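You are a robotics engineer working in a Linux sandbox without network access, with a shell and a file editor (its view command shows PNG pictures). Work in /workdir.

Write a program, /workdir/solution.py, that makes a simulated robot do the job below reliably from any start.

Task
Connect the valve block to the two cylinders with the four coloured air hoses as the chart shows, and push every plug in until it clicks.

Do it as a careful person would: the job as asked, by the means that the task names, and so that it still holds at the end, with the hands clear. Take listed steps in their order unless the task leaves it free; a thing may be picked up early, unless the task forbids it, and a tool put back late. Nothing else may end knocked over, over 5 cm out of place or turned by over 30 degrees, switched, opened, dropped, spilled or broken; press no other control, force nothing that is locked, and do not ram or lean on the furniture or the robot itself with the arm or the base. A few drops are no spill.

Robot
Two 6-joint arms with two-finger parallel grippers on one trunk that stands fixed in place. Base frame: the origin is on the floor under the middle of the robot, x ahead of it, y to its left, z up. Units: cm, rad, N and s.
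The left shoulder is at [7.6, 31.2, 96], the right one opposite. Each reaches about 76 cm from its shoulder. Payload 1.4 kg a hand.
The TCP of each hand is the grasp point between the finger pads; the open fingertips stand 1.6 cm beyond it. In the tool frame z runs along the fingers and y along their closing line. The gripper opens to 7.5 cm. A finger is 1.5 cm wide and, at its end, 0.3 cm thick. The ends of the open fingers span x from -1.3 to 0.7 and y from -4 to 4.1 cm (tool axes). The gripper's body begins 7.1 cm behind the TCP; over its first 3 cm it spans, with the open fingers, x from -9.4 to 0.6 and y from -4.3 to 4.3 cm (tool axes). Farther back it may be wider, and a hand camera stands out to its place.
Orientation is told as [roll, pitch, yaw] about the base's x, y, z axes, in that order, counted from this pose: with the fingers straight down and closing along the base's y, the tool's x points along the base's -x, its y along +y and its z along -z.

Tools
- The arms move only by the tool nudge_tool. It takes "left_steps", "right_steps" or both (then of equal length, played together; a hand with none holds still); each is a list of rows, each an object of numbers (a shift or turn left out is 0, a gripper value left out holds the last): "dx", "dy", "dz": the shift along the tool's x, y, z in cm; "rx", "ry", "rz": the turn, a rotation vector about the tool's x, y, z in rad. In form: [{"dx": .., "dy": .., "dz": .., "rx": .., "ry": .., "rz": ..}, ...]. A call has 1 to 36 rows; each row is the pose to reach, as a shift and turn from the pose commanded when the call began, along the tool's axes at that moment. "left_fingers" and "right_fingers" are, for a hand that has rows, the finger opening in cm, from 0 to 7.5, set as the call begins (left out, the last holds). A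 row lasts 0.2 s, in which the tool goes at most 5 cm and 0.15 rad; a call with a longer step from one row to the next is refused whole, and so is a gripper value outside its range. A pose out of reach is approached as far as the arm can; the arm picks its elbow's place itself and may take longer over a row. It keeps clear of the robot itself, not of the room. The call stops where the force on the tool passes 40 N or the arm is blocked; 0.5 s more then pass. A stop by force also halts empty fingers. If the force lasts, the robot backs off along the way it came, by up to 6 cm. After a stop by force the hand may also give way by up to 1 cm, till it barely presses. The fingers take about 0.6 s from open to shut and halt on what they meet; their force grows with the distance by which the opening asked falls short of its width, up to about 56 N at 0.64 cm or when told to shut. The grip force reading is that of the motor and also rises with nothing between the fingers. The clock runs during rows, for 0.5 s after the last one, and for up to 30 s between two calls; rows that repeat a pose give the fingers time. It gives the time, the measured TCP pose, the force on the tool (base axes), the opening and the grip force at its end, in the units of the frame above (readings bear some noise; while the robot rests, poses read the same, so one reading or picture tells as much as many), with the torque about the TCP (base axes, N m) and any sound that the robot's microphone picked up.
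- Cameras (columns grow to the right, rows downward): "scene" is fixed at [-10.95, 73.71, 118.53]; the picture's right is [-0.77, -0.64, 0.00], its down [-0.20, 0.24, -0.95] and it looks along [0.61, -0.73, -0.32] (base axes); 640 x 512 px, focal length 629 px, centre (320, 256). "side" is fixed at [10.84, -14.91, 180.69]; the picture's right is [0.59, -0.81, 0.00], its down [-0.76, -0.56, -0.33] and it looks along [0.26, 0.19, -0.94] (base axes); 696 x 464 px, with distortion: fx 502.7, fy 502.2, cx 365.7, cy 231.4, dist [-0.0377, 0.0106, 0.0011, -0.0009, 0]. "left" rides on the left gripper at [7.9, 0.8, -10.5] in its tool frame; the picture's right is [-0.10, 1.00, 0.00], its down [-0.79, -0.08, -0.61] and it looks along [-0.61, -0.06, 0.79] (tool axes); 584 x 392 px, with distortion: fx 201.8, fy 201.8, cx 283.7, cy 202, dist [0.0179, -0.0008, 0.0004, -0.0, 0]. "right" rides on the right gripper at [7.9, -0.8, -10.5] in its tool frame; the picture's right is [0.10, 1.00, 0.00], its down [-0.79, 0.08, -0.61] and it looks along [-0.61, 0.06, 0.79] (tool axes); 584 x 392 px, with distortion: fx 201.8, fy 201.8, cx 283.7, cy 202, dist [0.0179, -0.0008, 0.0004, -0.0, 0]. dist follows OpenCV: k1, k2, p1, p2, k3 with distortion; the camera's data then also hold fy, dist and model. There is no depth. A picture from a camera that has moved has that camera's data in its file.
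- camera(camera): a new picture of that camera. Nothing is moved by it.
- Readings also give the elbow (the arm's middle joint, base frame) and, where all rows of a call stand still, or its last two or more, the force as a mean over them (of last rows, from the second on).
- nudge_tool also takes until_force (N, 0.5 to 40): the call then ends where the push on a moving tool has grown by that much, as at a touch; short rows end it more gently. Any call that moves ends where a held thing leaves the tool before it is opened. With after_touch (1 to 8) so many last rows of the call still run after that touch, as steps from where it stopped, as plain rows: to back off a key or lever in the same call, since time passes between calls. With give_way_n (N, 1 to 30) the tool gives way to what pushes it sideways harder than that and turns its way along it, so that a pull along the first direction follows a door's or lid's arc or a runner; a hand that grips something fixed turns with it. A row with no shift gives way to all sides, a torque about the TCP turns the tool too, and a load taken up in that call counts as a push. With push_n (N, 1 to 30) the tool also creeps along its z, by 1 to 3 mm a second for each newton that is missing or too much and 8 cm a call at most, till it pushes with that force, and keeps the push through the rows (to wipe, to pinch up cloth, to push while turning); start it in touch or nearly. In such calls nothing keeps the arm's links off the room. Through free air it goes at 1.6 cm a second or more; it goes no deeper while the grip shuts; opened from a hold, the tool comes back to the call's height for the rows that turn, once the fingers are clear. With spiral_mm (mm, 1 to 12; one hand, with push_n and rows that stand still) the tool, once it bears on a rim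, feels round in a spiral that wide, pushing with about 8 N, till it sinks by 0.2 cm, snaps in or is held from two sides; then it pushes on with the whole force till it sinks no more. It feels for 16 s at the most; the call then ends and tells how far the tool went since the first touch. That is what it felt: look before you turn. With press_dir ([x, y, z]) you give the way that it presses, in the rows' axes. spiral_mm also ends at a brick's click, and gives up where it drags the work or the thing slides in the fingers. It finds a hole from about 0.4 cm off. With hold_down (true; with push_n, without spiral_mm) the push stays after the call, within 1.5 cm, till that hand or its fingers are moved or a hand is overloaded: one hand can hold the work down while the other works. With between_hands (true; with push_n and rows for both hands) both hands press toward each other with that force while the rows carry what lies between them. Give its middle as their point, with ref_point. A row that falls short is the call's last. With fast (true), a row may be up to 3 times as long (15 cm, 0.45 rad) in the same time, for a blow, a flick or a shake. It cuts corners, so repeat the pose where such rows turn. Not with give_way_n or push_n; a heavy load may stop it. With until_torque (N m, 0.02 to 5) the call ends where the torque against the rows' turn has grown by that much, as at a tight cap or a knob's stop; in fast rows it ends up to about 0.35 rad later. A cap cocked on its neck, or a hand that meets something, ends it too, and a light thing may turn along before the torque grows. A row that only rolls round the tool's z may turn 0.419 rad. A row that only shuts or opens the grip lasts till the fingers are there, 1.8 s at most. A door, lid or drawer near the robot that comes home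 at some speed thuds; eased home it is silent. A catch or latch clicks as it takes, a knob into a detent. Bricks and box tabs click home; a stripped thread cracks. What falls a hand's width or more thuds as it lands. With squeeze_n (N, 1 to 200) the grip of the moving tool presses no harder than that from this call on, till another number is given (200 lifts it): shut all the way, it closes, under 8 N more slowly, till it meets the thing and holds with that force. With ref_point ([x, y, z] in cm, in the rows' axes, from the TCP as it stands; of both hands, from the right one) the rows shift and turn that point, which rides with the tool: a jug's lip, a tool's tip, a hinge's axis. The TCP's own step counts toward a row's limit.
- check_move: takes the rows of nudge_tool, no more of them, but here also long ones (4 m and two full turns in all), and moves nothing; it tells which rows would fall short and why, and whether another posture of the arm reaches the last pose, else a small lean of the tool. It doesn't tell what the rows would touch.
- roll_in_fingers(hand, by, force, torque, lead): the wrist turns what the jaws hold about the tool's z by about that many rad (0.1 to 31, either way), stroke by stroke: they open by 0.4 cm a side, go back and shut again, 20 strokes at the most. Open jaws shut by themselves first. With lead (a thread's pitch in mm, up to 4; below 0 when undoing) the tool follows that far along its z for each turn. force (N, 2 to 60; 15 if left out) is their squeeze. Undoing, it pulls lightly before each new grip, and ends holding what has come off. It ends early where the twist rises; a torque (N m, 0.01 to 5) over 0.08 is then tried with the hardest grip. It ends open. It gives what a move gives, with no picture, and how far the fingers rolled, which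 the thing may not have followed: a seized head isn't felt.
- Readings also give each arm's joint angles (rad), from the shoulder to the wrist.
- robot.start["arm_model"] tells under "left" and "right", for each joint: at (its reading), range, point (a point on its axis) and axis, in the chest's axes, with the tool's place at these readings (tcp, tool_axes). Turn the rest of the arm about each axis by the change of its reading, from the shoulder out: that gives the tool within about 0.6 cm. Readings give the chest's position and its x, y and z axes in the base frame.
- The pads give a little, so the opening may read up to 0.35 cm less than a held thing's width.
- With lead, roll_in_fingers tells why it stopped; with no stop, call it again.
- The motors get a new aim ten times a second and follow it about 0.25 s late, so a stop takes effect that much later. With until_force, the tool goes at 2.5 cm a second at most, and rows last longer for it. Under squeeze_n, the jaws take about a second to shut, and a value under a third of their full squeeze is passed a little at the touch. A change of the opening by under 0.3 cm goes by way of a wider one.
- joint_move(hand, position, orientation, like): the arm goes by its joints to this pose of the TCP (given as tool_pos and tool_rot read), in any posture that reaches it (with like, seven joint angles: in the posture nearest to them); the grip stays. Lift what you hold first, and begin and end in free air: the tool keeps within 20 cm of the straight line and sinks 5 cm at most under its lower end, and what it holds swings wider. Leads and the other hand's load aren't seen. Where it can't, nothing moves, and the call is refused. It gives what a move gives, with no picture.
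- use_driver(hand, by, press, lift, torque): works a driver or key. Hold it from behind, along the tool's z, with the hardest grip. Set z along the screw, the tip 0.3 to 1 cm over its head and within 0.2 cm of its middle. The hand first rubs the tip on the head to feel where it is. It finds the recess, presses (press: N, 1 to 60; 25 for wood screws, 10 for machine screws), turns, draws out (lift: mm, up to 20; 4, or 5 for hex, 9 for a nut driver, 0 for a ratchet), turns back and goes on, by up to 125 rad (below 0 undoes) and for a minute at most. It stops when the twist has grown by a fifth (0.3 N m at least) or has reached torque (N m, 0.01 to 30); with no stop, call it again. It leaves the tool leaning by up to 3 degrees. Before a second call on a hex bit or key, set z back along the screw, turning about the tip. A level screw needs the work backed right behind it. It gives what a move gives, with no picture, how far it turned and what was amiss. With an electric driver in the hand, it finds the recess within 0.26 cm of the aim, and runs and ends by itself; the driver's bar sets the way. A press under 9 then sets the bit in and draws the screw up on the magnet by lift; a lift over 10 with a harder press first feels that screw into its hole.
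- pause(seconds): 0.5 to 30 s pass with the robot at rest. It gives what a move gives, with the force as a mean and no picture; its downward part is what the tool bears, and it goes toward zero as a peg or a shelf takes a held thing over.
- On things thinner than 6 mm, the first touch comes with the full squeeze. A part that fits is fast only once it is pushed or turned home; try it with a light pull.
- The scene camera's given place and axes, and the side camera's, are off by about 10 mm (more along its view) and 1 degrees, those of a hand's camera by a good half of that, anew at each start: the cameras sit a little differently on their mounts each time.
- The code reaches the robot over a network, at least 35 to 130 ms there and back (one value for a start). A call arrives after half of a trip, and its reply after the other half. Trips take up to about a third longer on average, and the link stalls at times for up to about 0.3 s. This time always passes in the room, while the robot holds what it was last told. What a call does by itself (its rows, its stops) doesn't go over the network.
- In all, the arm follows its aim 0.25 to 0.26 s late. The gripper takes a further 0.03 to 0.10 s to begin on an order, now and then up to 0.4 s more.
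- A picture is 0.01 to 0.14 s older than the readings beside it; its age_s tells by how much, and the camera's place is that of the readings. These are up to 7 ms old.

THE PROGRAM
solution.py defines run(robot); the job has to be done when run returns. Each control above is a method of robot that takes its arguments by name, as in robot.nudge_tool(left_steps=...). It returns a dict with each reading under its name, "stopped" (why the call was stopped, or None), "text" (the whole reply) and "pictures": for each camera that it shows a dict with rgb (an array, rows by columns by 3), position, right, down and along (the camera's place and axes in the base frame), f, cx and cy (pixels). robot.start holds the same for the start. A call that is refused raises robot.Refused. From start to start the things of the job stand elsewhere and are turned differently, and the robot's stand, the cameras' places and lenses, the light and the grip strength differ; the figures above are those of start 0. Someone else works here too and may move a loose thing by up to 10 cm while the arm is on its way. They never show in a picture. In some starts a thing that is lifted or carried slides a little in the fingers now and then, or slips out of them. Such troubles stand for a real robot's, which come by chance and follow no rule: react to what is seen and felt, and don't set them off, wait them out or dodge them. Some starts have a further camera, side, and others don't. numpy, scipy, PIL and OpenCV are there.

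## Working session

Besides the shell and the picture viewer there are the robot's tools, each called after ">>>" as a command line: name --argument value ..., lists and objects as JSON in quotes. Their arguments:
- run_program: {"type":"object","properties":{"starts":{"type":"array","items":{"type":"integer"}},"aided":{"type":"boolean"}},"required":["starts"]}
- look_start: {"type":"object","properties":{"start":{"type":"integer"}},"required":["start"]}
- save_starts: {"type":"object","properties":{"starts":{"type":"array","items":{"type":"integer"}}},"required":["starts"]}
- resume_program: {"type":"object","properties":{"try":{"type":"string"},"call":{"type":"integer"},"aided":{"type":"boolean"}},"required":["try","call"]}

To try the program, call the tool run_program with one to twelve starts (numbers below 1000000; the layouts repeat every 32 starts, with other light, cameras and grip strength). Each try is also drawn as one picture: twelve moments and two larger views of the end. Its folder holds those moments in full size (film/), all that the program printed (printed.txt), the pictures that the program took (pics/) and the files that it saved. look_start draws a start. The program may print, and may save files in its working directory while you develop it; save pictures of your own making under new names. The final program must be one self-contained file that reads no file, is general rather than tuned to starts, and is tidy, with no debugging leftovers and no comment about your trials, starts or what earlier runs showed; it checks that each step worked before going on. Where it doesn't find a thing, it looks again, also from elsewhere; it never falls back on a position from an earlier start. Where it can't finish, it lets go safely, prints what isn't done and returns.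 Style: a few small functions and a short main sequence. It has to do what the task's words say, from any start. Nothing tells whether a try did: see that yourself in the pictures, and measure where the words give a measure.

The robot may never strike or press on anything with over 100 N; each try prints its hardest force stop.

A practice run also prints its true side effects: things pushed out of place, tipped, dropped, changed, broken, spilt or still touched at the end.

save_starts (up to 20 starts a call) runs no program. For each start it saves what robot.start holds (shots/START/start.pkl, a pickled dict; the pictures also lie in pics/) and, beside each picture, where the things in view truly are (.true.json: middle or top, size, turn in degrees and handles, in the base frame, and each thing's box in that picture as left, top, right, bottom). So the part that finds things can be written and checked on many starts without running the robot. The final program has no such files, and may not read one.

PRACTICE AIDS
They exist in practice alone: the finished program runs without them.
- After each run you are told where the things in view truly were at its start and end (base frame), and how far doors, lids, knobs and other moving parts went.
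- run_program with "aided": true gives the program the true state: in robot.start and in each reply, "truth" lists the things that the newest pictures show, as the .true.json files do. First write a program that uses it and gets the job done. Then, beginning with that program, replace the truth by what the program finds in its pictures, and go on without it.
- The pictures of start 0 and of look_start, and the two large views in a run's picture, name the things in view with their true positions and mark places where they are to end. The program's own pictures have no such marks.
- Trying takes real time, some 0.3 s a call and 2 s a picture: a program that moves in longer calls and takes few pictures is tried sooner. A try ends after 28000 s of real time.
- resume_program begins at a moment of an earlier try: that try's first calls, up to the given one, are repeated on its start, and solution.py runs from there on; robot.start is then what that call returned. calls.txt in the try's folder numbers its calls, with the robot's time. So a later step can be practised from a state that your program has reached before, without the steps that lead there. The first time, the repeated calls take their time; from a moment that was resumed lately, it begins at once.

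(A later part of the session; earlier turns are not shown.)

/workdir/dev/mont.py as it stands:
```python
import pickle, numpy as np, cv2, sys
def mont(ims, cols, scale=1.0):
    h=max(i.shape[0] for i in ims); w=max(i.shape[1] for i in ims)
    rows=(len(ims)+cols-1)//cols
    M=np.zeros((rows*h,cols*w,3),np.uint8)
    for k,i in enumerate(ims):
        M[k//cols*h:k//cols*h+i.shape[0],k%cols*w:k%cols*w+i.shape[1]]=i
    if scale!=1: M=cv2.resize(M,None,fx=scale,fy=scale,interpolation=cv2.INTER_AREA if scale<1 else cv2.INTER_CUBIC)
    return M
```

View /workdir/dev/out/scene6.png

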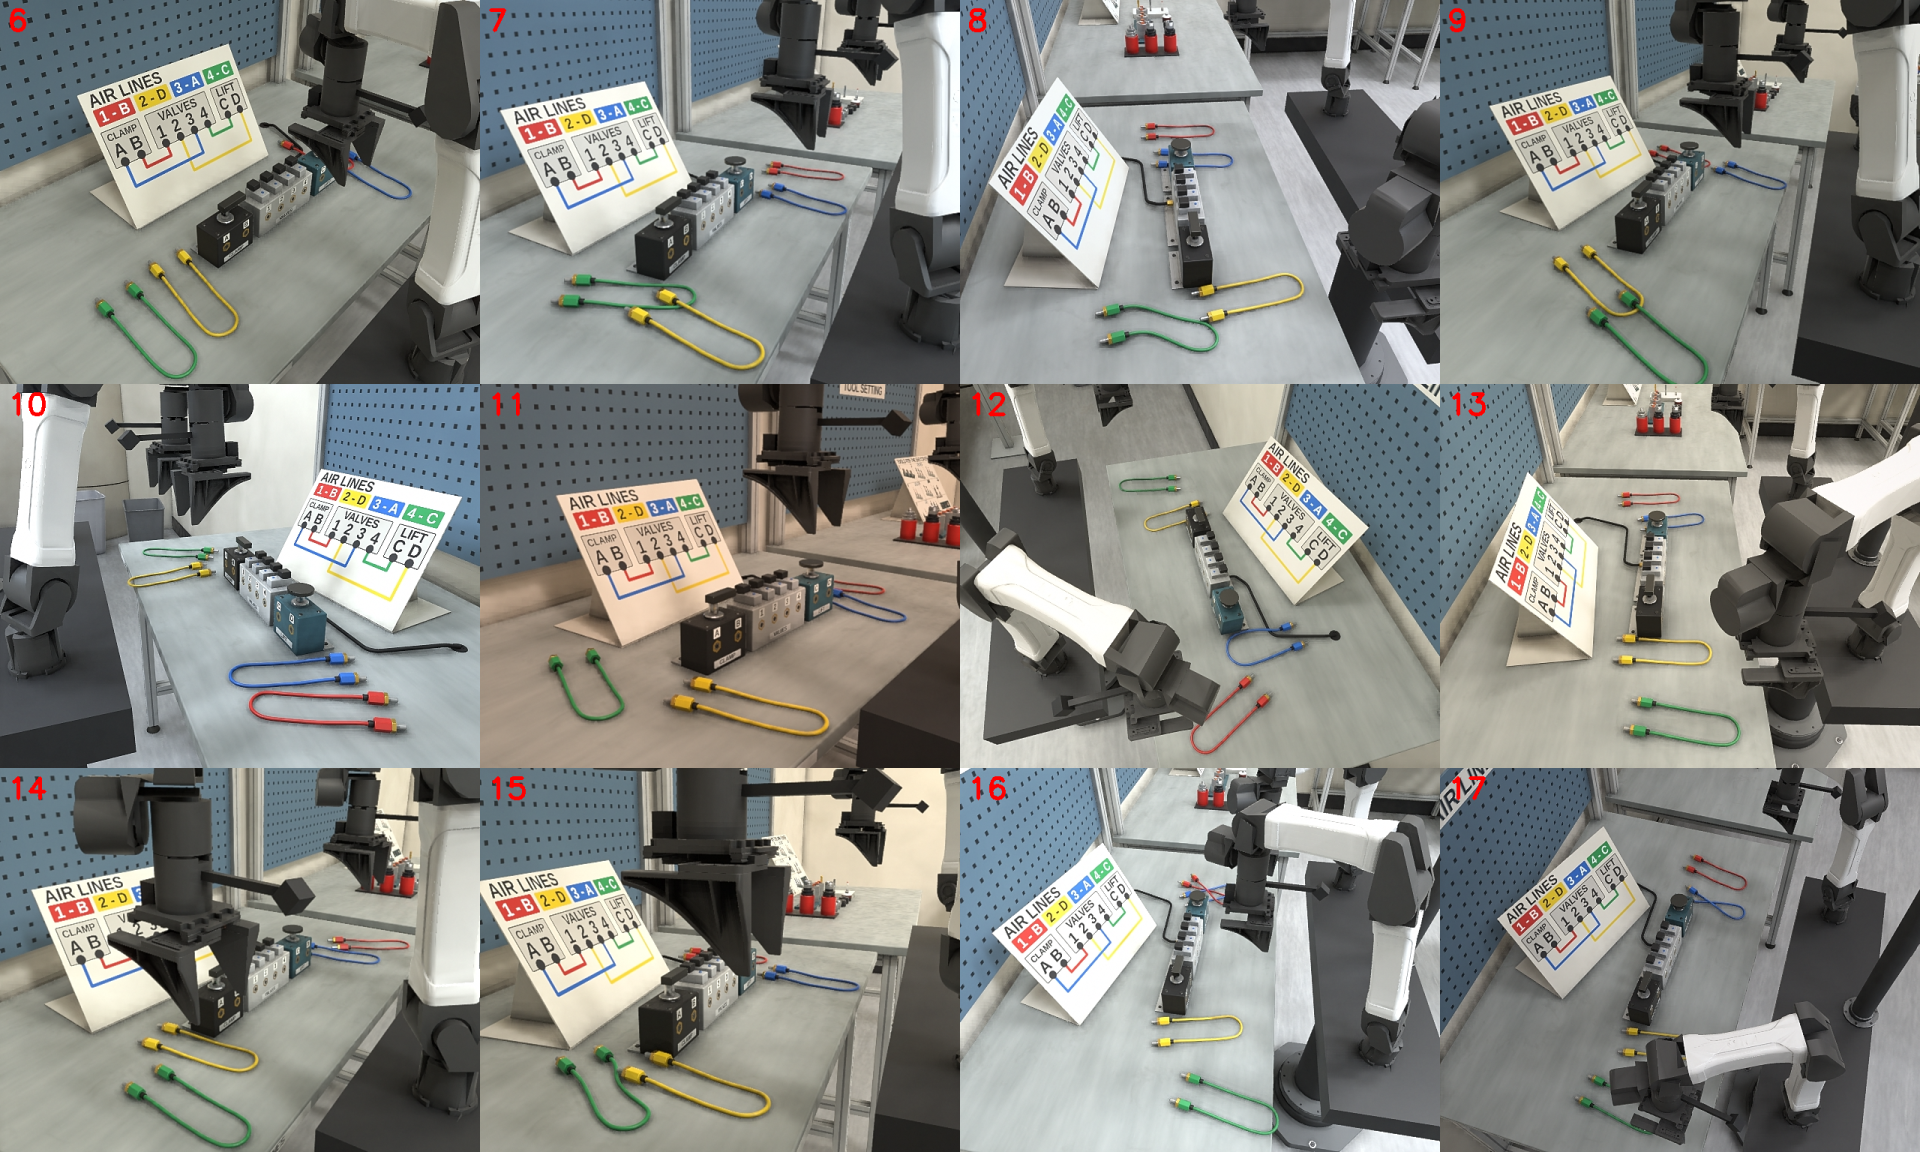

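View /workdir/dev/out/scene18.png

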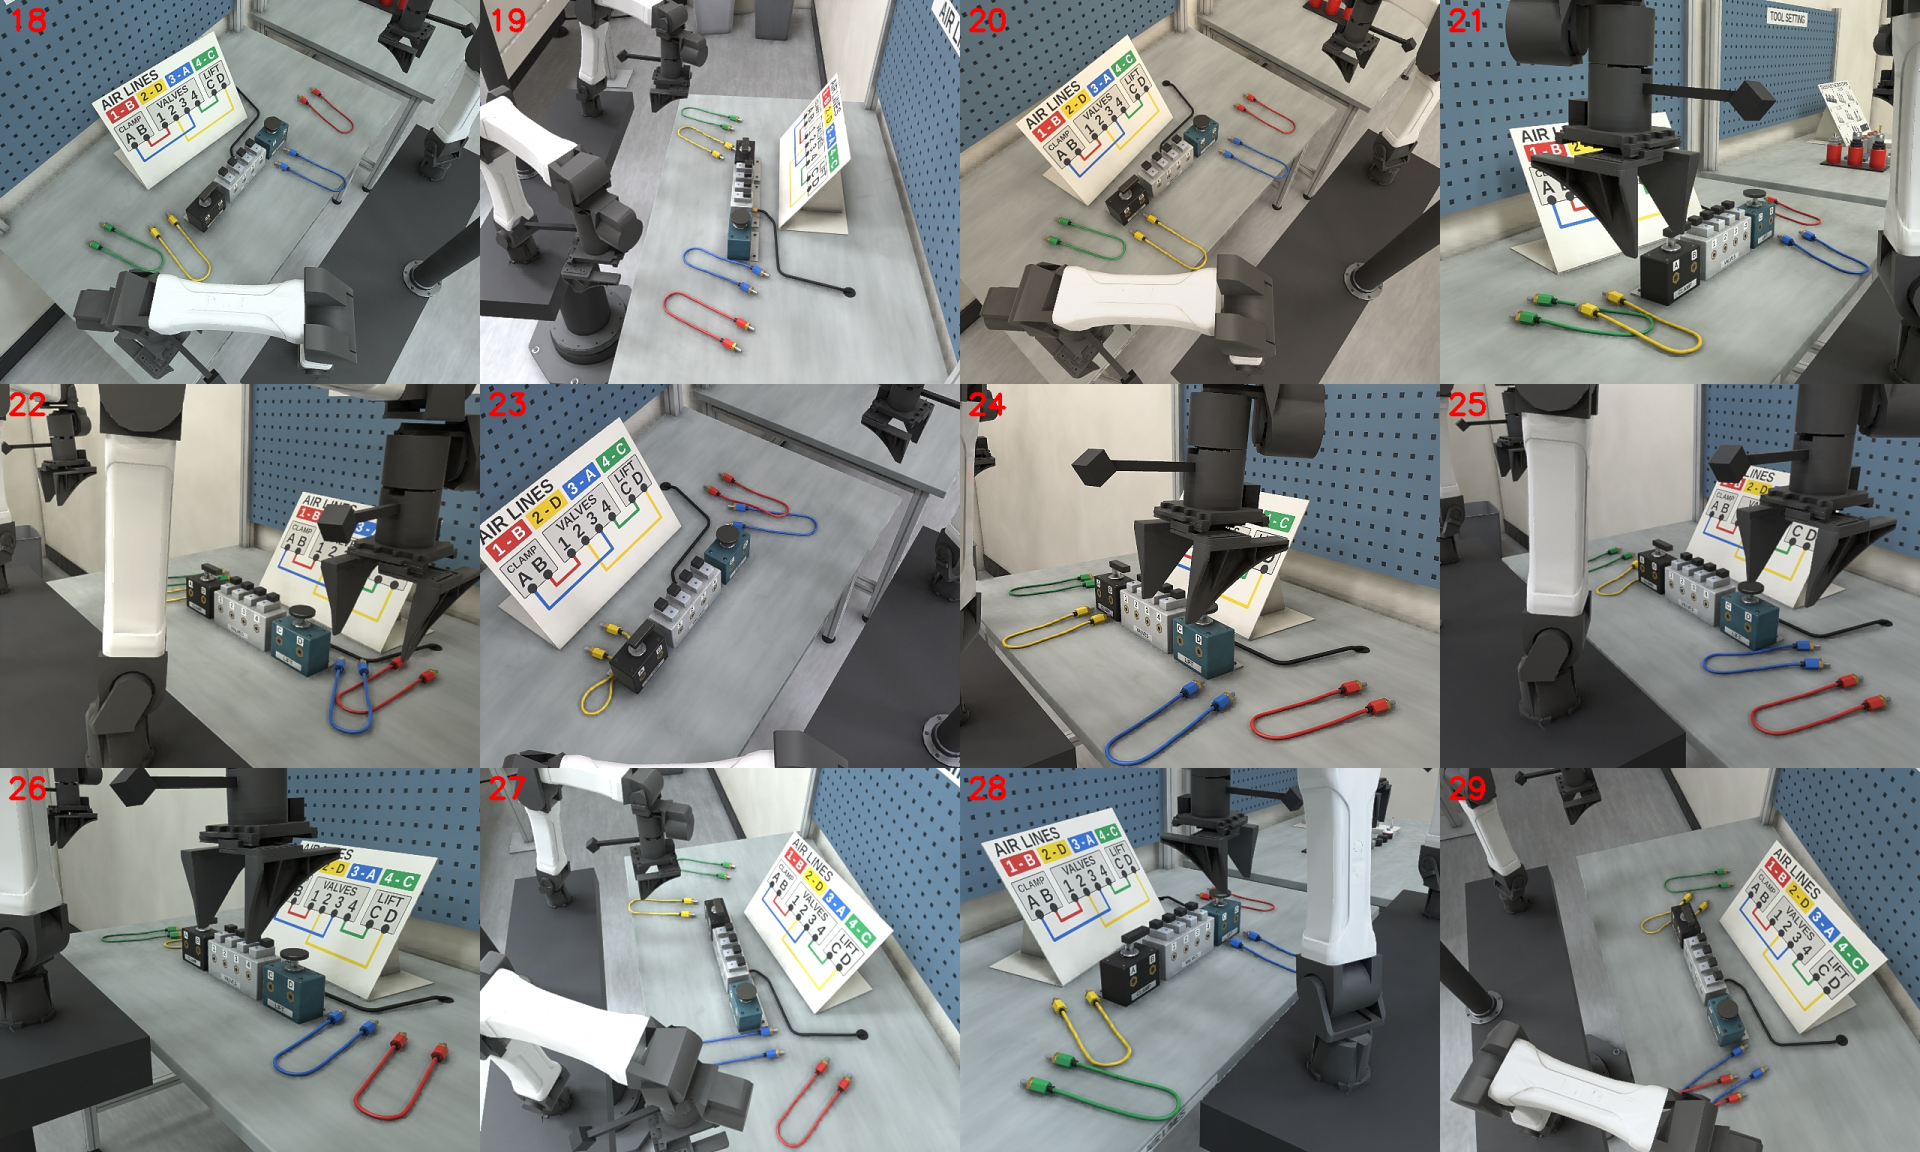

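```bash
cd /workdir; python3 - <<'E'
import json, glob, numpy as np
for s in range(32):
    T={}
    for f in glob.glob(f'shots/{s}/pics/*.true.json'):
        for t in json.load(open(f))['things']:
            T[(t['name'],tuple(t['centre']))]=t
    out=[]
    for k in sorted(T):
        t=T[k]
        if 'plug' in k[0]: out.append(f"{k[0][0]}({t['centre'][0]:.0f},{t['centre'][1]:.0f},{t['centre'][2]:.1f}|{t.get('yaw'):.0f},{t.get('tilt')})")
        elif 'hose' not in k[0]: out.append(str(t))
    print(s,' '.join(out))
E
python3 - <<'E'
import pickle, numpy as np, cv2, sys
sys.path.insert(0,'/workdir/dev')
from mont import mont
def crop(s,c,x0,y0,w,h,k):
    d=pickle.load(open(f'/workdir/shots/{s}/start.pkl','rb'))
    i=d['pictures'][c]['rgb'][y0:y0+h,x0:x0+w,::-1]
    return cv2.resize(i,None,fx=k,fy=k,interpolation=cv2.INTER_CUBIC)
cv2.imwrite('/workdir/dev/out/z.png',mont([crop(0,'scene',190,230,240,190,4),crop(11,'scene',230,220,280,240,3.2),crop(24,'scene',170,220,240,240,3.5),crop(10,'scene',280,250,280,220,3.4)],2))
E
```

```text
0 b(55,-29,74.9|-48,90) b(56,-23,74.9|-14,90) g(62,35,74.9|57,90) g(65,30,74.9|13,90) r(60,-38,74.9|-41,90) r(63,-33,74.9|-5,90) y(45,21,74.9|-10,90) y(47,27,74.9|42,90)
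1 b(45,-21,74.9|17,90) b(46,-27,74.9|20,90) g(58,35,74.9|-24,90) g(61,40,74.9|-25,90) r(53,-46,74.9|-22,90) r(55,-40,74.9|-22,90) y(45,31,74.9|27,90) y(48,25,74.9|30,90)
2 b(44,-28,74.9|30,90) b(47,-34,74.9|33,90) g(48,26,74.9|-5,90) g(49,33,74.9|-7,90) r(59,-39,74.9|8,90) r(60,-45,74.9|8,90) y(64,27,74.9|17,91) y(66,22,74.9|-36,90)
3 b(55,-30,74.9|23,90) b(58,-36,74.9|1,90) g(63,28,74.9|-16,90) g(63,34,74.9|-23,90) r(68,-43,74.9|-106,90) r(71,-38,74.9|15,90) y(56,16,74.9|-10,90) y(59,22,74.9|-17,90)
4 b(47,-21,74.9|11,90) b(48,-27,74.9|15,90) g(46,43,74.9|3,90) g(46,37,74.9|5,90) r(64,-30,74.9|35,90) r(68,-35,74.9|35,90) y(58,32,74.9|11,90) y(59,26,74.9|11,90)
5 b(43,-26,74.9|-20,90) b(45,-20,74.9|-23,90) g(61,41,74.9|-33,90) g(64,46,74.9|-34,90) r(60,-39,74.9|-19,90) r(62,-34,74.9|-19,90) y(48,33,74.9|19,90) y(50,27,74.9|21,90)
6 b(51,-23,74.9|-3,90) b(52,-17,74.9|-4,90) g(55,44,74.9|-2,90) g(56,50,74.9|-4,90) r(67,-16,74.9|-176,90) r(67,-22,74.9|21,90) y(55,32,74.9|-7,90) y(56,38,74.9|-10,90)
7 b(45,-31,74.9|-9,90) b(46,-25,74.9|-13,90) g(58,32,74.9|21,90) g(61,26,74.9|24,90) r(50,-42,74.9|10,90) r(51,-48,74.9|10,90) y(45,24,74.9|169,90) y(46,30,74.9|-12,90)
8 b(55,-30,74.9|-7,90) b(56,-24,74.9|0,90) g(67,30,74.9|26,90) g(68,24,74.9|-29,90) r(59,-45,74.9|0,90) r(59,-39,74.9|0,90) y(49,27,74.9|32,90) y(50,21,74.9|13,90)
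9 b(43,-34,74.9|-18,90) b(45,-28,74.9|-21,90) g(45,33,74.9|-31,90) g(47,38,74.9|-25,90) r(68,-40,74.9|-15,90) r(70,-34,74.9|-15,90) y(58,23,74.9|-25,90) y(61,28,74.9|-28,90)
10 b(53,-34,74.9|-14,90) b(54,-28,74.9|-17,90) g(47,33,74.9|-30,90) g(50,38,74.9|-32,90) r(51,-45,74.9|-27,90) r(54,-40,74.9|-27,90) y(43,27,74.9|8,90) y(44,21,74.9|7,90)
11 b(52,-22,74.9|-9,90) b(54,-16,74.9|-12,90) g(68,37,74.9|-23,90) g(70,42,74.9|-24,90) r(63,-24,74.9|16,90) r(65,-30,74.9|16,90) y(44,39,74.9|16,90) y(46,33,74.9|18,90)
12 b(67,-30,74.9|-168,90) b(68,-37,74.9|1,90) g(48,32,74.9|-11,90) g(49,38,74.9|-12,90) r(51,-42,74.9|27,90) r(53,-48,74.9|27,90) y(54,23,74.9|8,90) y(55,17,74.9|11,90)
13 b(55,-26,74.9|14,90) b(56,-32,74.9|17,90) g(51,37,74.9|-7,90) g(52,43,74.9|-9,90) r(64,-41,74.9|10,90) r(65,-47,74.9|10,90) y(56,20,74.9|2,90) y(56,26,74.9|-1,90)
14 b(53,-28,74.9|10,90) b(54,-34,74.9|22,90) g(48,33,74.9|-5,90) g(49,39,74.9|-6,90) r(46,-38,74.9|41,90) r(49,-43,74.9|36,90) y(56,28,74.9|7,90) y(57,22,74.9|10,90)
15 b(45,-32,74.9|-6,90) b(46,-26,74.9|-9,90) g(59,23,74.9|-55,90) g(62,28,74.9|-29,90) r(70,-34,74.9|10,90) r(71,-40,74.9|10,90) y(50,21,74.9|-8,90) y(51,27,74.9|12,90)
16 b(55,-27,74.9|-159,90) b(57,-32,74.9|-149,88) g(43,36,74.9|-10,90) g(44,42,74.9|-10,90) r(56,-43,74.9|-133,89) r(59,-38,75.2|171,100) y(52,28,74.9|15,90) y(54,22,74.9|18,90)
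17 b(51,-37,74.9|179,90) b(52,-32,75.1|-166,97) g(56,33,74.9|-7,90) g(57,39,74.9|-9,90) r(54,-52,74.9|-14,90) r(54,-46,74.9|-21,90) y(51,24,74.9|12,90) y(52,17,74.9|14,90)
18 b(43,-13,74.9|7,90) b(44,-19,74.9|7,90) g(70,41,74.9|12,90) g(71,35,74.9|13,90) r(52,-47,74.9|-13,90) r(53,-41,74.9|-13,90) y(58,22,74.9|-10,90) y(60,28,74.9|-12,90)
19 b(59,-28,74.9|-25,90) b(62,-22,74.9|-17,90) g(49,40,74.9|-22,90) g(52,46,74.9|-23,90) r(56,-43,74.9|-26,90) r(58,-38,74.9|-26,90) y(47,25,74.9|-35,90) y(51,30,74.9|-37,90)
20 b(47,-15,74.9|12,90) b(48,-21,74.9|7,90) g(65,40,74.9|23,90) g(67,35,74.9|24,90) r(56,-34,74.9|4,90) r(56,-40,74.9|4,90) y(48,24,74.9|10,90) y(49,18,74.9|10,90)
21 b(41,-31,74.9|-26,90) b(44,-25,74.9|-29,90) g(64,31,74.9|5,90) g(66,26,74.9|15,90) r(60,-52,74.9|-22,90) r(63,-46,74.9|-22,90) y(57,18,74.9|52,90) y(57,24,74.9|175,87)
22 b(56,-19,74.9|-39,90) b(58,-23,74.9|-118,89) g(68,33,74.9|-20,90) g(70,39,74.9|-21,90) r(66,-32,74.9|-1,90) r(66,-26,74.9|0,90) y(54,26,74.9|-21,90) y(56,31,74.9|-23,90)
23 b(56,-29,74.9|23,90) b(58,-34,74.9|26,90) g(47,39,74.9|-25,90) g(50,44,74.9|-27,90) r(67,-42,74.9|17,90) r(67,-36,74.9|21,90) y(61,17,74.9|-168,90) y(62,11,74.9|9,90)
24 b(44,-25,74.9|14,90) b(45,-31,74.9|17,90) g(54,34,74.9|-11,90) g(56,40,74.9|-13,90) r(63,-46,74.9|-11,90) r(65,-40,74.9|-11,90) y(44,17,74.9|9,90) y(45,11,74.9|12,90)
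25 b(53,-33,74.9|-34,90) b(57,-28,74.9|-22,90) g(54,42,74.9|11,90) g(55,36,74.9|13,90) r(52,-46,74.9|-14,90) r(54,-40,74.9|-14,90) y(53,28,74.9|33,90) y(56,23,74.9|11,90)
26 b(55,-36,74.9|12,90) b(56,-42,74.9|16,90) g(56,26,74.9|-19,90) g(58,32,74.9|-21,90) r(57,-48,74.9|21,90) r(59,-53,74.9|21,90) y(68,13,74.9|-12,90) y(70,19,74.9|-14,90)
27 b(55,-26,74.9|-1,90) b(55,-20,74.9|-5,90) g(59,42,74.9|-28,90) g(62,47,74.9|-30,90) r(66,-32,74.9|35,90) r(69,-37,74.9|35,90) y(43,26,74.9|-16,90) y(45,32,74.9|-18,90)
28 b(44,-21,74.9|-12,90) b(45,-15,74.9|-16,90) g(44,43,74.9|14,90) g(45,37,74.9|15,90) r(68,-39,74.9|2,90) r(69,-45,74.9|2,90) y(55,21,74.9|-24,90) y(58,26,74.9|-27,90)
29 b(52,-26,74.9|0,90) b(55,-32,74.9|-3,90) g(70,28,74.9|-8,90) g(71,34,74.9|-10,90) r(47,-31,74.9|177,88) r(47,-36,74.9|-179,87) y(56,27,74.9|42,90) y(60,22,74.9|-8,90)
30 b(41,-20,74.9|33,90) b(44,-25,74.9|36,90) g(64,33,74.9|-35,90) g(68,38,74.9|-37,90) r(65,-39,74.9|8,90) r(66,-45,74.9|8,90) y(45,30,74.9|26,90) y(47,24,74.9|29,90)
31 b(43,-21,74.9|22,90) b(46,-27,74.9|25,90) g(51,34,74.9|-18,90) g(53,40,74.9|-19,90) r(49,-43,74.9|14,90) r(51,-49,74.9|14,90) y(51,22,74.9|-22,90) y(54,27,74.9|-24,90)
```

View /workdir/dev/out/z.png

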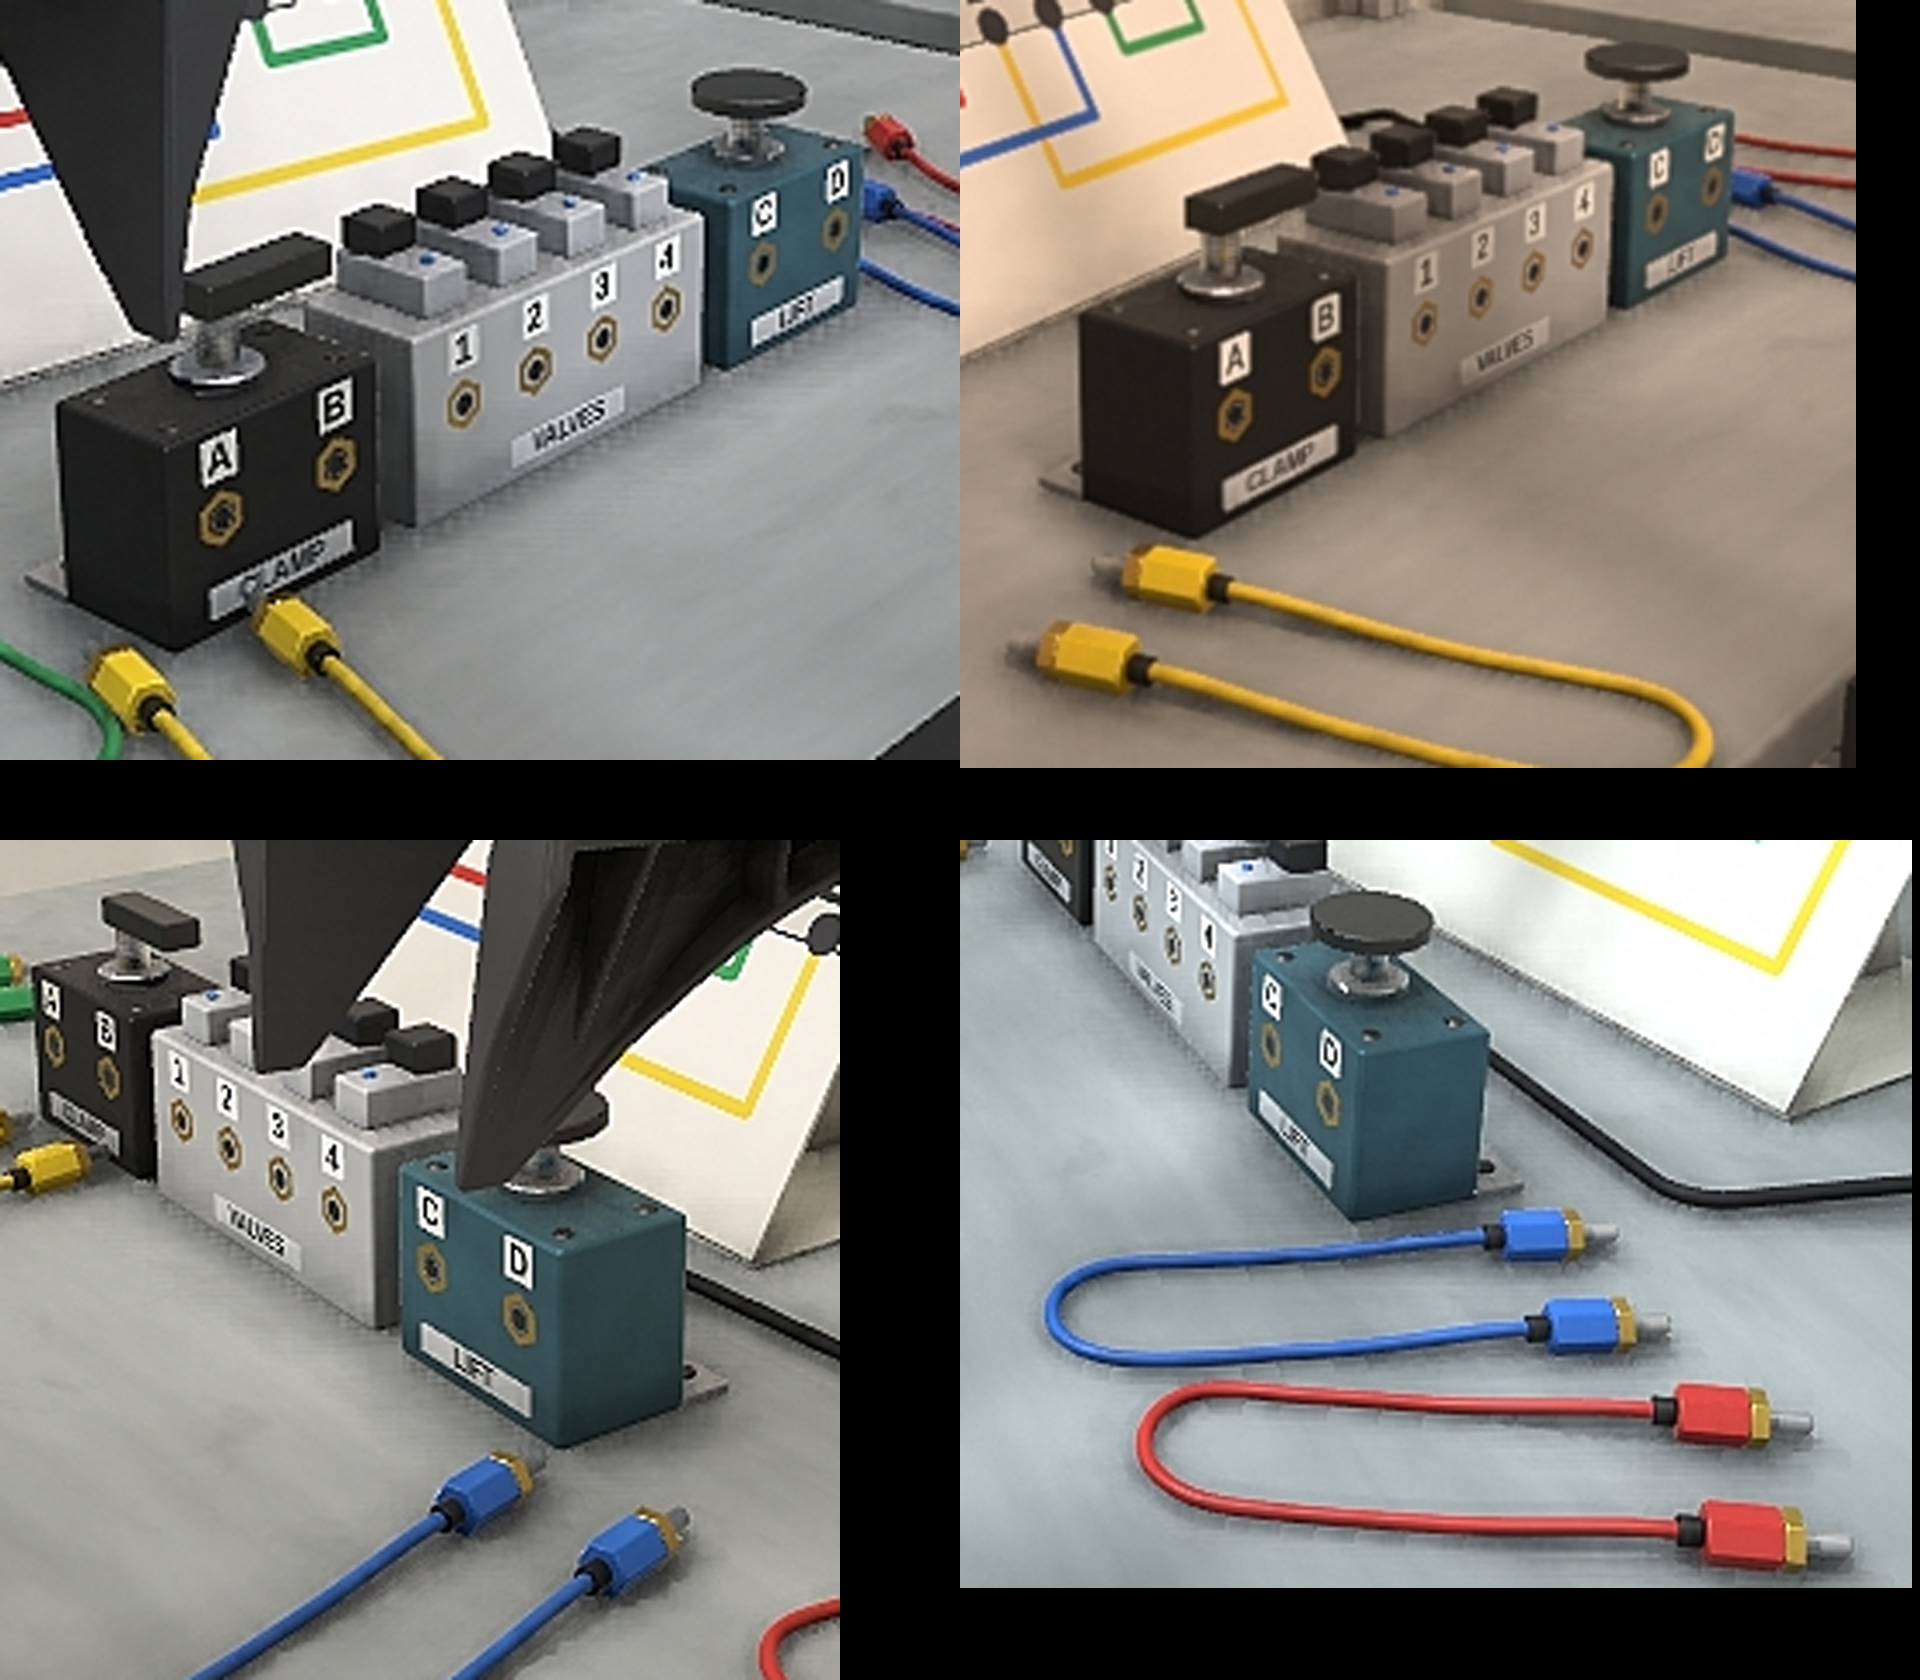

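```bash
cd /workdir; python3 - <<'E'
import pickle, numpy as np, cv2, sys
sys.path.insert(0,'/workdir/dev')
from mont import mont
ims=[]
for s,c in [(1,'left'),(1,'right'),(10,'left'),(10,'right'),(7,'left'),(7,'right')]:
    d=pickle.load(open(f'/workdir/shots/{s}/start.pkl','rb'))
    ims.append(d['pictures'][c]['rgb'][::-1,::-1,::-1])
cv2.imwrite('/workdir/dev/out/z.png',mont(ims,2,1.5))
E
```

```text
(no output)
```

View /workdir/dev/out/z.png

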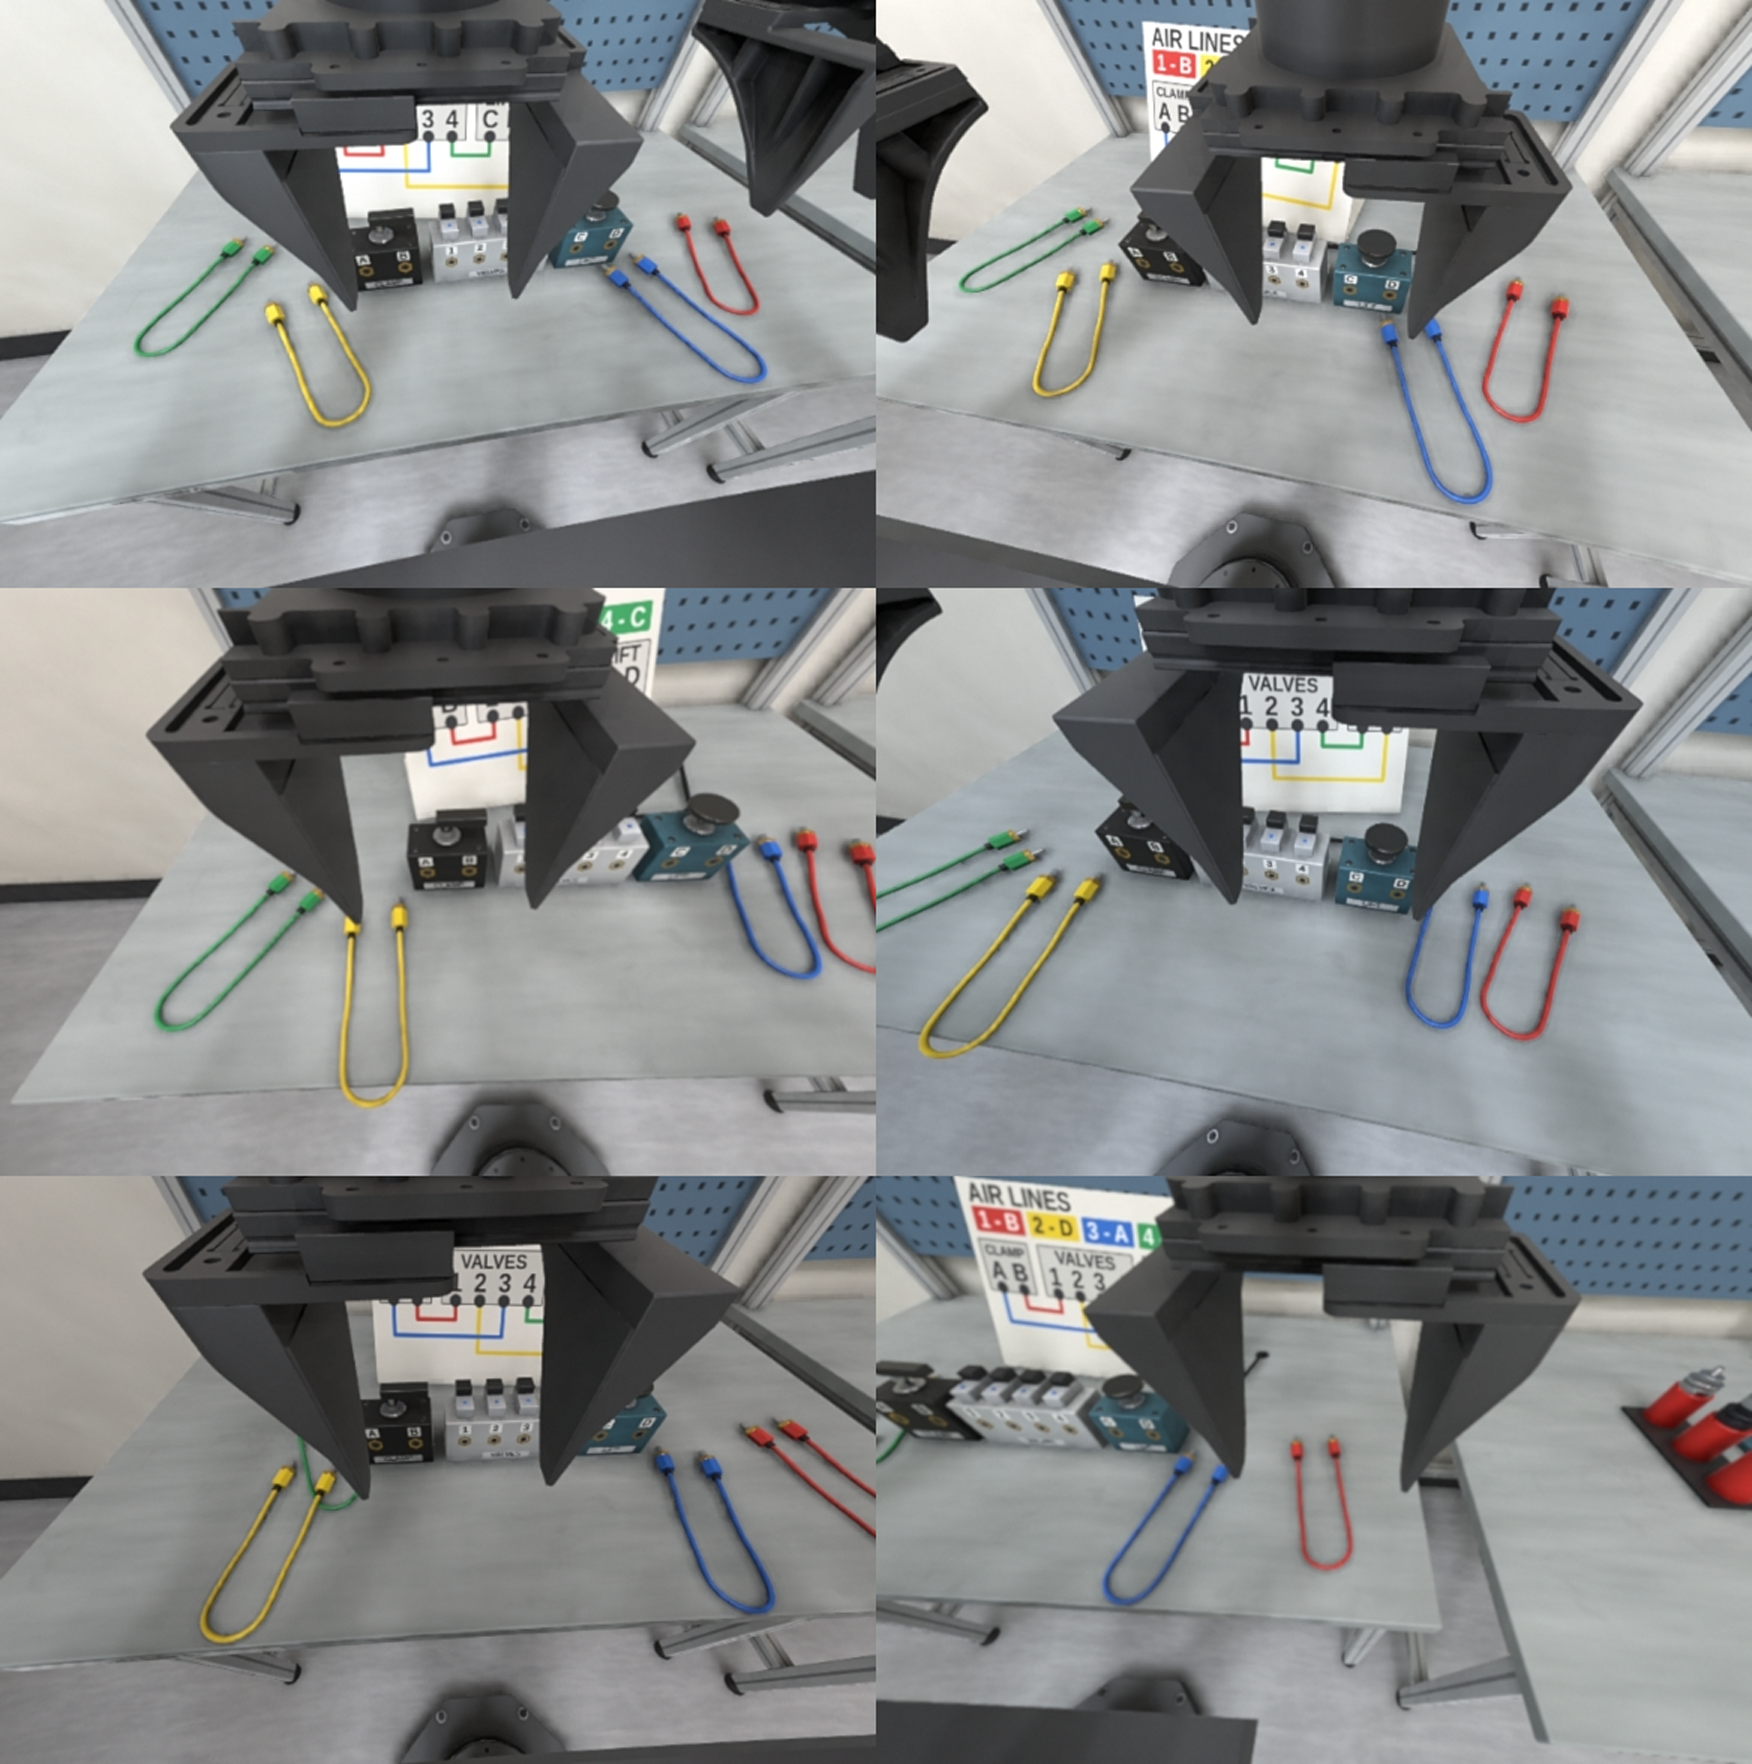

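```bash
cd /workdir; cat > dev/geo.py <<'E'
import numpy as np
from scipy.spatial.transform import Rotation as Rot
R0=np.diag([-1.,1.,-1.])
def rpy2R(rpy):
    return Rot.from_euler('xyz',rpy).as_matrix()@R0
def R2rpy(R):
    return Rot.from_matrix(R@R0.T).as_euler('xyz')
def camR(p):
    R=np.array([p['right'],p['down'],p['along']],float).T
    u,_,v=np.linalg.svd(R); return u@v
E
python3 - <<'E'
import pickle, numpy as np, sys
sys.path.insert(0,'/workdir/dev')
from geo import *
np.set_printoptions(precision=2,suppress=True,linewidth=200)
for s in range(0,40,2):
    d=pickle.load(open(f'/workdir/shots/{s}/start.pkl','rb'))
    o=[]
    for h in ('left','right'):
        R=rpy2R(d[h+'_tool_rot']); p=np.array(d[h+'_tool_pos']); c=d['pictures'][h]
        o+= [R.T@(c['position']-p), R.T@c['along'], R.T@c['right'], c['f'],c['cx'],c['cy']]
    print(s,*o, c['dist'])
E
```

```text
0 [  7.95   0.75 -10.41] [-0.61 -0.06  0.79] [-0.1  1.   0. ] 201.8 283.7 202.0 [  7.93  -0.69 -10.4 ] [-0.61  0.06  0.79] [0.1 1.  0. ] 201.8 283.7 202.0 [ 0.02 -0.    0.   -0.    0.  ]
2 [  7.88   0.77 -10.42] [-0.61 -0.06  0.79] [-0.1  1.   0. ] 201.8 283.7 202.0 [  7.97  -0.8  -10.43] [-0.61  0.06  0.79] [ 0.1  1.  -0. ] 201.8 283.7 202.0 [ 0.02 -0.    0.   -0.    0.  ]
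4 [  7.99   0.78 -10.43] [-0.61 -0.06  0.79] [-0.1  1.   0. ] 201.8 283.7 202.0 [  7.82  -0.76 -10.41] [-0.61  0.06  0.79] [0.1 1.  0. ] 201.8 283.7 202.0 [ 0.02 -0.    0.   -0.    0.  ]
6 [  8.18   0.78 -10.27] [-0.61 -0.06  0.79] [-0.1  1.   0. ] 201.8 283.7 202.0 [  7.88  -0.72 -10.43] [-0.61  0.06  0.79] [0.1 1.  0. ] 201.8 283.7 202.0 [ 0.02 -0.    0.   -0.    0.  ]
8 [  7.88   0.84 -10.43] [-0.61 -0.06  0.79] [-0.1   0.99 -0.  ] 201.8 283.7 202.0 [  7.97  -0.85 -10.41] [-0.61  0.06  0.79] [ 0.09  1.   -0.  ] 201.8 283.7 202.0 [ 0.02 -0.    0.   -0.    0.  ]
10 [  7.97   0.84 -10.41] [-0.61 -0.06  0.79] [-0.1  1.  -0. ] 201.8 283.7 202.0 [  7.84  -0.79 -10.4 ] [-0.61  0.06  0.79] [ 0.1  1.  -0. ] 201.8 283.7 202.0 [ 0.02 -0.    0.   -0.    0.  ]
12 [  7.92   0.69 -10.41] [-0.61 -0.06  0.79] [-0.1  1.   0. ] 201.8 283.7 202.0 [  8.    -0.72 -10.42] [-0.61  0.06  0.79] [0.1 1.  0. ] 201.8 283.7 202.0 [ 0.02 -0.    0.   -0.    0.  ]
14 [  7.83   0.81 -10.41] [-0.61 -0.06  0.79] [-0.1  1.  -0. ] 201.8 283.7 202.0 [  8.02  -0.81 -10.42] [-0.61  0.06  0.79] [ 0.1  1.  -0. ] 201.8 283.7 202.0 [ 0.02 -0.    0.   -0.    0.  ]
16 [  7.82   0.79 -10.43] [-0.61 -0.06  0.79] [-0.1  1.   0. ] 201.8 283.7 202.0 [  8.05  -0.81 -10.42] [-0.61  0.06  0.79] [0.1 1.  0. ] 201.8 283.7 202.0 [ 0.02 -0.    0.   -0.    0.  ]
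18 [  7.97   0.84 -10.44] [-0.61 -0.06  0.79] [-0.1  1.   0. ] 201.8 283.7 202.0 [  7.85  -0.77 -10.44] [-0.61  0.06  0.79] [0.1 1.  0. ] 201.8 283.7 202.0 [ 0.02 -0.    0.   -0.    0.  ]
20 [  7.89   0.71 -10.43] [-0.61 -0.06  0.79] [-0.1  1.   0. ] 201.8 283.7 202.0 [  8.    -0.73 -10.41] [-0.61  0.06  0.79] [ 0.1  1.  -0. ] 201.8 283.7 202.0 [ 0.02 -0.    0.   -0.    0.  ]
22 [  7.96   0.69 -10.45] [-0.61 -0.06  0.79] [-0.1  1.   0. ] 201.8 283.7 202.0 [  7.92  -0.66 -10.42] [-0.61  0.06  0.79] [ 0.1  1.  -0. ] 201.8 283.7 202.0 [ 0.02 -0.    0.   -0.    0.  ]
24 [  7.93   0.76 -10.43] [-0.61 -0.06  0.79] [-0.1  1.   0. ] 201.8 283.7 202.0 [  7.98  -0.75 -10.43] [-0.61  0.06  0.79] [ 0.1  1.  -0. ] 201.8 283.7 202.0 [ 0.02 -0.    0.   -0.    0.  ]
26 [  7.93   0.78 -10.39] [-0.61 -0.06  0.79] [-0.1  1.   0. ] 201.8 283.7 202.0 [  7.86  -0.77 -10.43] [-0.61  0.06  0.79] [0.1 1.  0. ] 201.8 283.7 202.0 [ 0.02 -0.    0.   -0.    0.  ]
28 [  7.96   0.85 -10.42] [-0.61 -0.06  0.79] [-0.1  1.  -0. ] 201.8 283.7 202.0 [  7.84  -0.79 -10.41] [-0.61  0.06  0.79] [0.1 1.  0. ] 201.8 283.7 202.0 [ 0.02 -0.    0.   -0.    0.  ]
30 [  7.98   0.75 -10.43] [-0.61 -0.06  0.79] [-0.1  1.   0. ] 201.8 283.7 202.0 [  7.87  -0.76 -10.44] [-0.61  0.06  0.79] [ 0.1  1.  -0. ] 201.8 283.7 202.0 [ 0.02 -0.    0.   -0.    0.  ]
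32 [  7.96   0.68 -10.4 ] [-0.61 -0.06  0.79] [-0.1  1.  -0. ] 201.8 283.7 202.0 [  7.92  -0.7  -10.42] [-0.61  0.06  0.79] [0.1 1.  0. ] 201.8 283.7 202.0 [ 0.02 -0.    0.   -0.    0.  ]
34 [  7.89   0.82 -10.45] [-0.61 -0.06  0.79] [-0.1  1.   0. ] 201.8 283.7 202.0 [  7.96  -0.86 -10.45] [-0.61  0.06  0.79] [ 0.1  1.  -0. ] 201.8 283.7 202.0 [ 0.02 -0.    0.   -0.    0.  ]
36 [  7.98   0.7  -10.4 ] [-0.61 -0.06  0.79] [-0.1  1.  -0. ] 201.8 283.7 202.0 [  7.86  -0.69 -10.41] [-0.61  0.06  0.79] [0.1 1.  0. ] 201.8 283.7 202.0 [ 0.02 -0.    0.   -0.    0.  ]
38 [  7.97   0.86 -10.44] [-0.61 -0.06  0.79] [-0.1  1.  -0. ] 201.8 283.7 202.0 [  7.84  -0.84 -10.42] [-0.61  0.06  0.79] [ 0.1  1.  -0. ] 201.8 283.7 202.0 [ 0.02 -0.    0.   -0.    0.  ]
```

```bash
cd /workdir; cat > solution.py <<'E'
import numpy as np, pickle, os, time
from scipy.spatial.transform import Rotation as Rot
R0=np.diag([-1.,1.,-1.])
def rpy2R(rpy): return Rot.from_euler('xyz',rpy).as_matrix()@R0
def pose(yaw,pitch): return Rot.from_euler('ZY',[yaw,-pitch]).as_matrix()@R0
LOG=[]
def run(robot):
    print(os.getcwd(), os.listdir('.'), os.path.exists('/workdir/dev'), [a for a in dir(robot) if not a.startswith('_')])
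    st={'r':robot.start}
    def rec(tag,r):
        LOG.append((tag,dict(r))); 
        if 'left_tool_pos' in r: st['r']=r
        return r
    def go(h,p,R,**kw):
        r=st['r']; p0=np.array(r[h+'_tool_pos']); Rc=rpy2R(r[h+'_tool_rot'])
        d=Rc.T@(np.array(p)-p0); w=Rot.from_matrix(Rc.T@R).as_rotvec()
        n=int(max(1,np.linalg.norm(d)/2.5+1,np.linalg.norm(w)/0.1+1))
        rows=[dict(zip(('dx','dy','dz','rx','ry','rz'),map(float,np.r_[d,w]*(k+1)/n))) for k in range(n)]
        t=time.time()
        r=rec('go',robot.nudge_tool(**{h+'_steps':rows},**kw))
        print('go',h,p,r[h+'_tool_pos'],r[h+'_tool_rot'],r[h+'_force'],r['stopped'],list(r.get('pictures',{})),round(time.time()-t,2),r['time'])
        return r
    r=go('left',[35,10,95],pose(0,0.3)); print(r['text'])
    t=time.time(); r=rec('cam',robot.camera(camera='left')); print(r['text'], list(r), time.time()-t)
    for p,pi in (([38,10,88],0.4),([40,10,82],0.4),([40,3,82],0.4),([40,-4,82],0.4),([40,-10,82],0.4),([42,0,80],0.5),([35,0,90],0.0)):
        go('left',p,pose(0,pi)); go('left',p,pose(0,pi))
        rec('cam',robot.camera(camera='left'))
    rec('cam',robot.camera(camera='side'));rec('cam',robot.camera(camera='scene'))
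    for w in (5,3,2,0):
        go('left',[35,0,90],pose(0,0),left_fingers=w); robot.pause(seconds=1)
        rec('cam',robot.camera(camera='left'))
    print(robot.check_move(left_steps=[{'dx':-30,'dz':10},{'dx':-50,'dz':10}]))
    pickle.dump(LOG,open('log.pkl','wb'))
E
```

```text
(no output)
```

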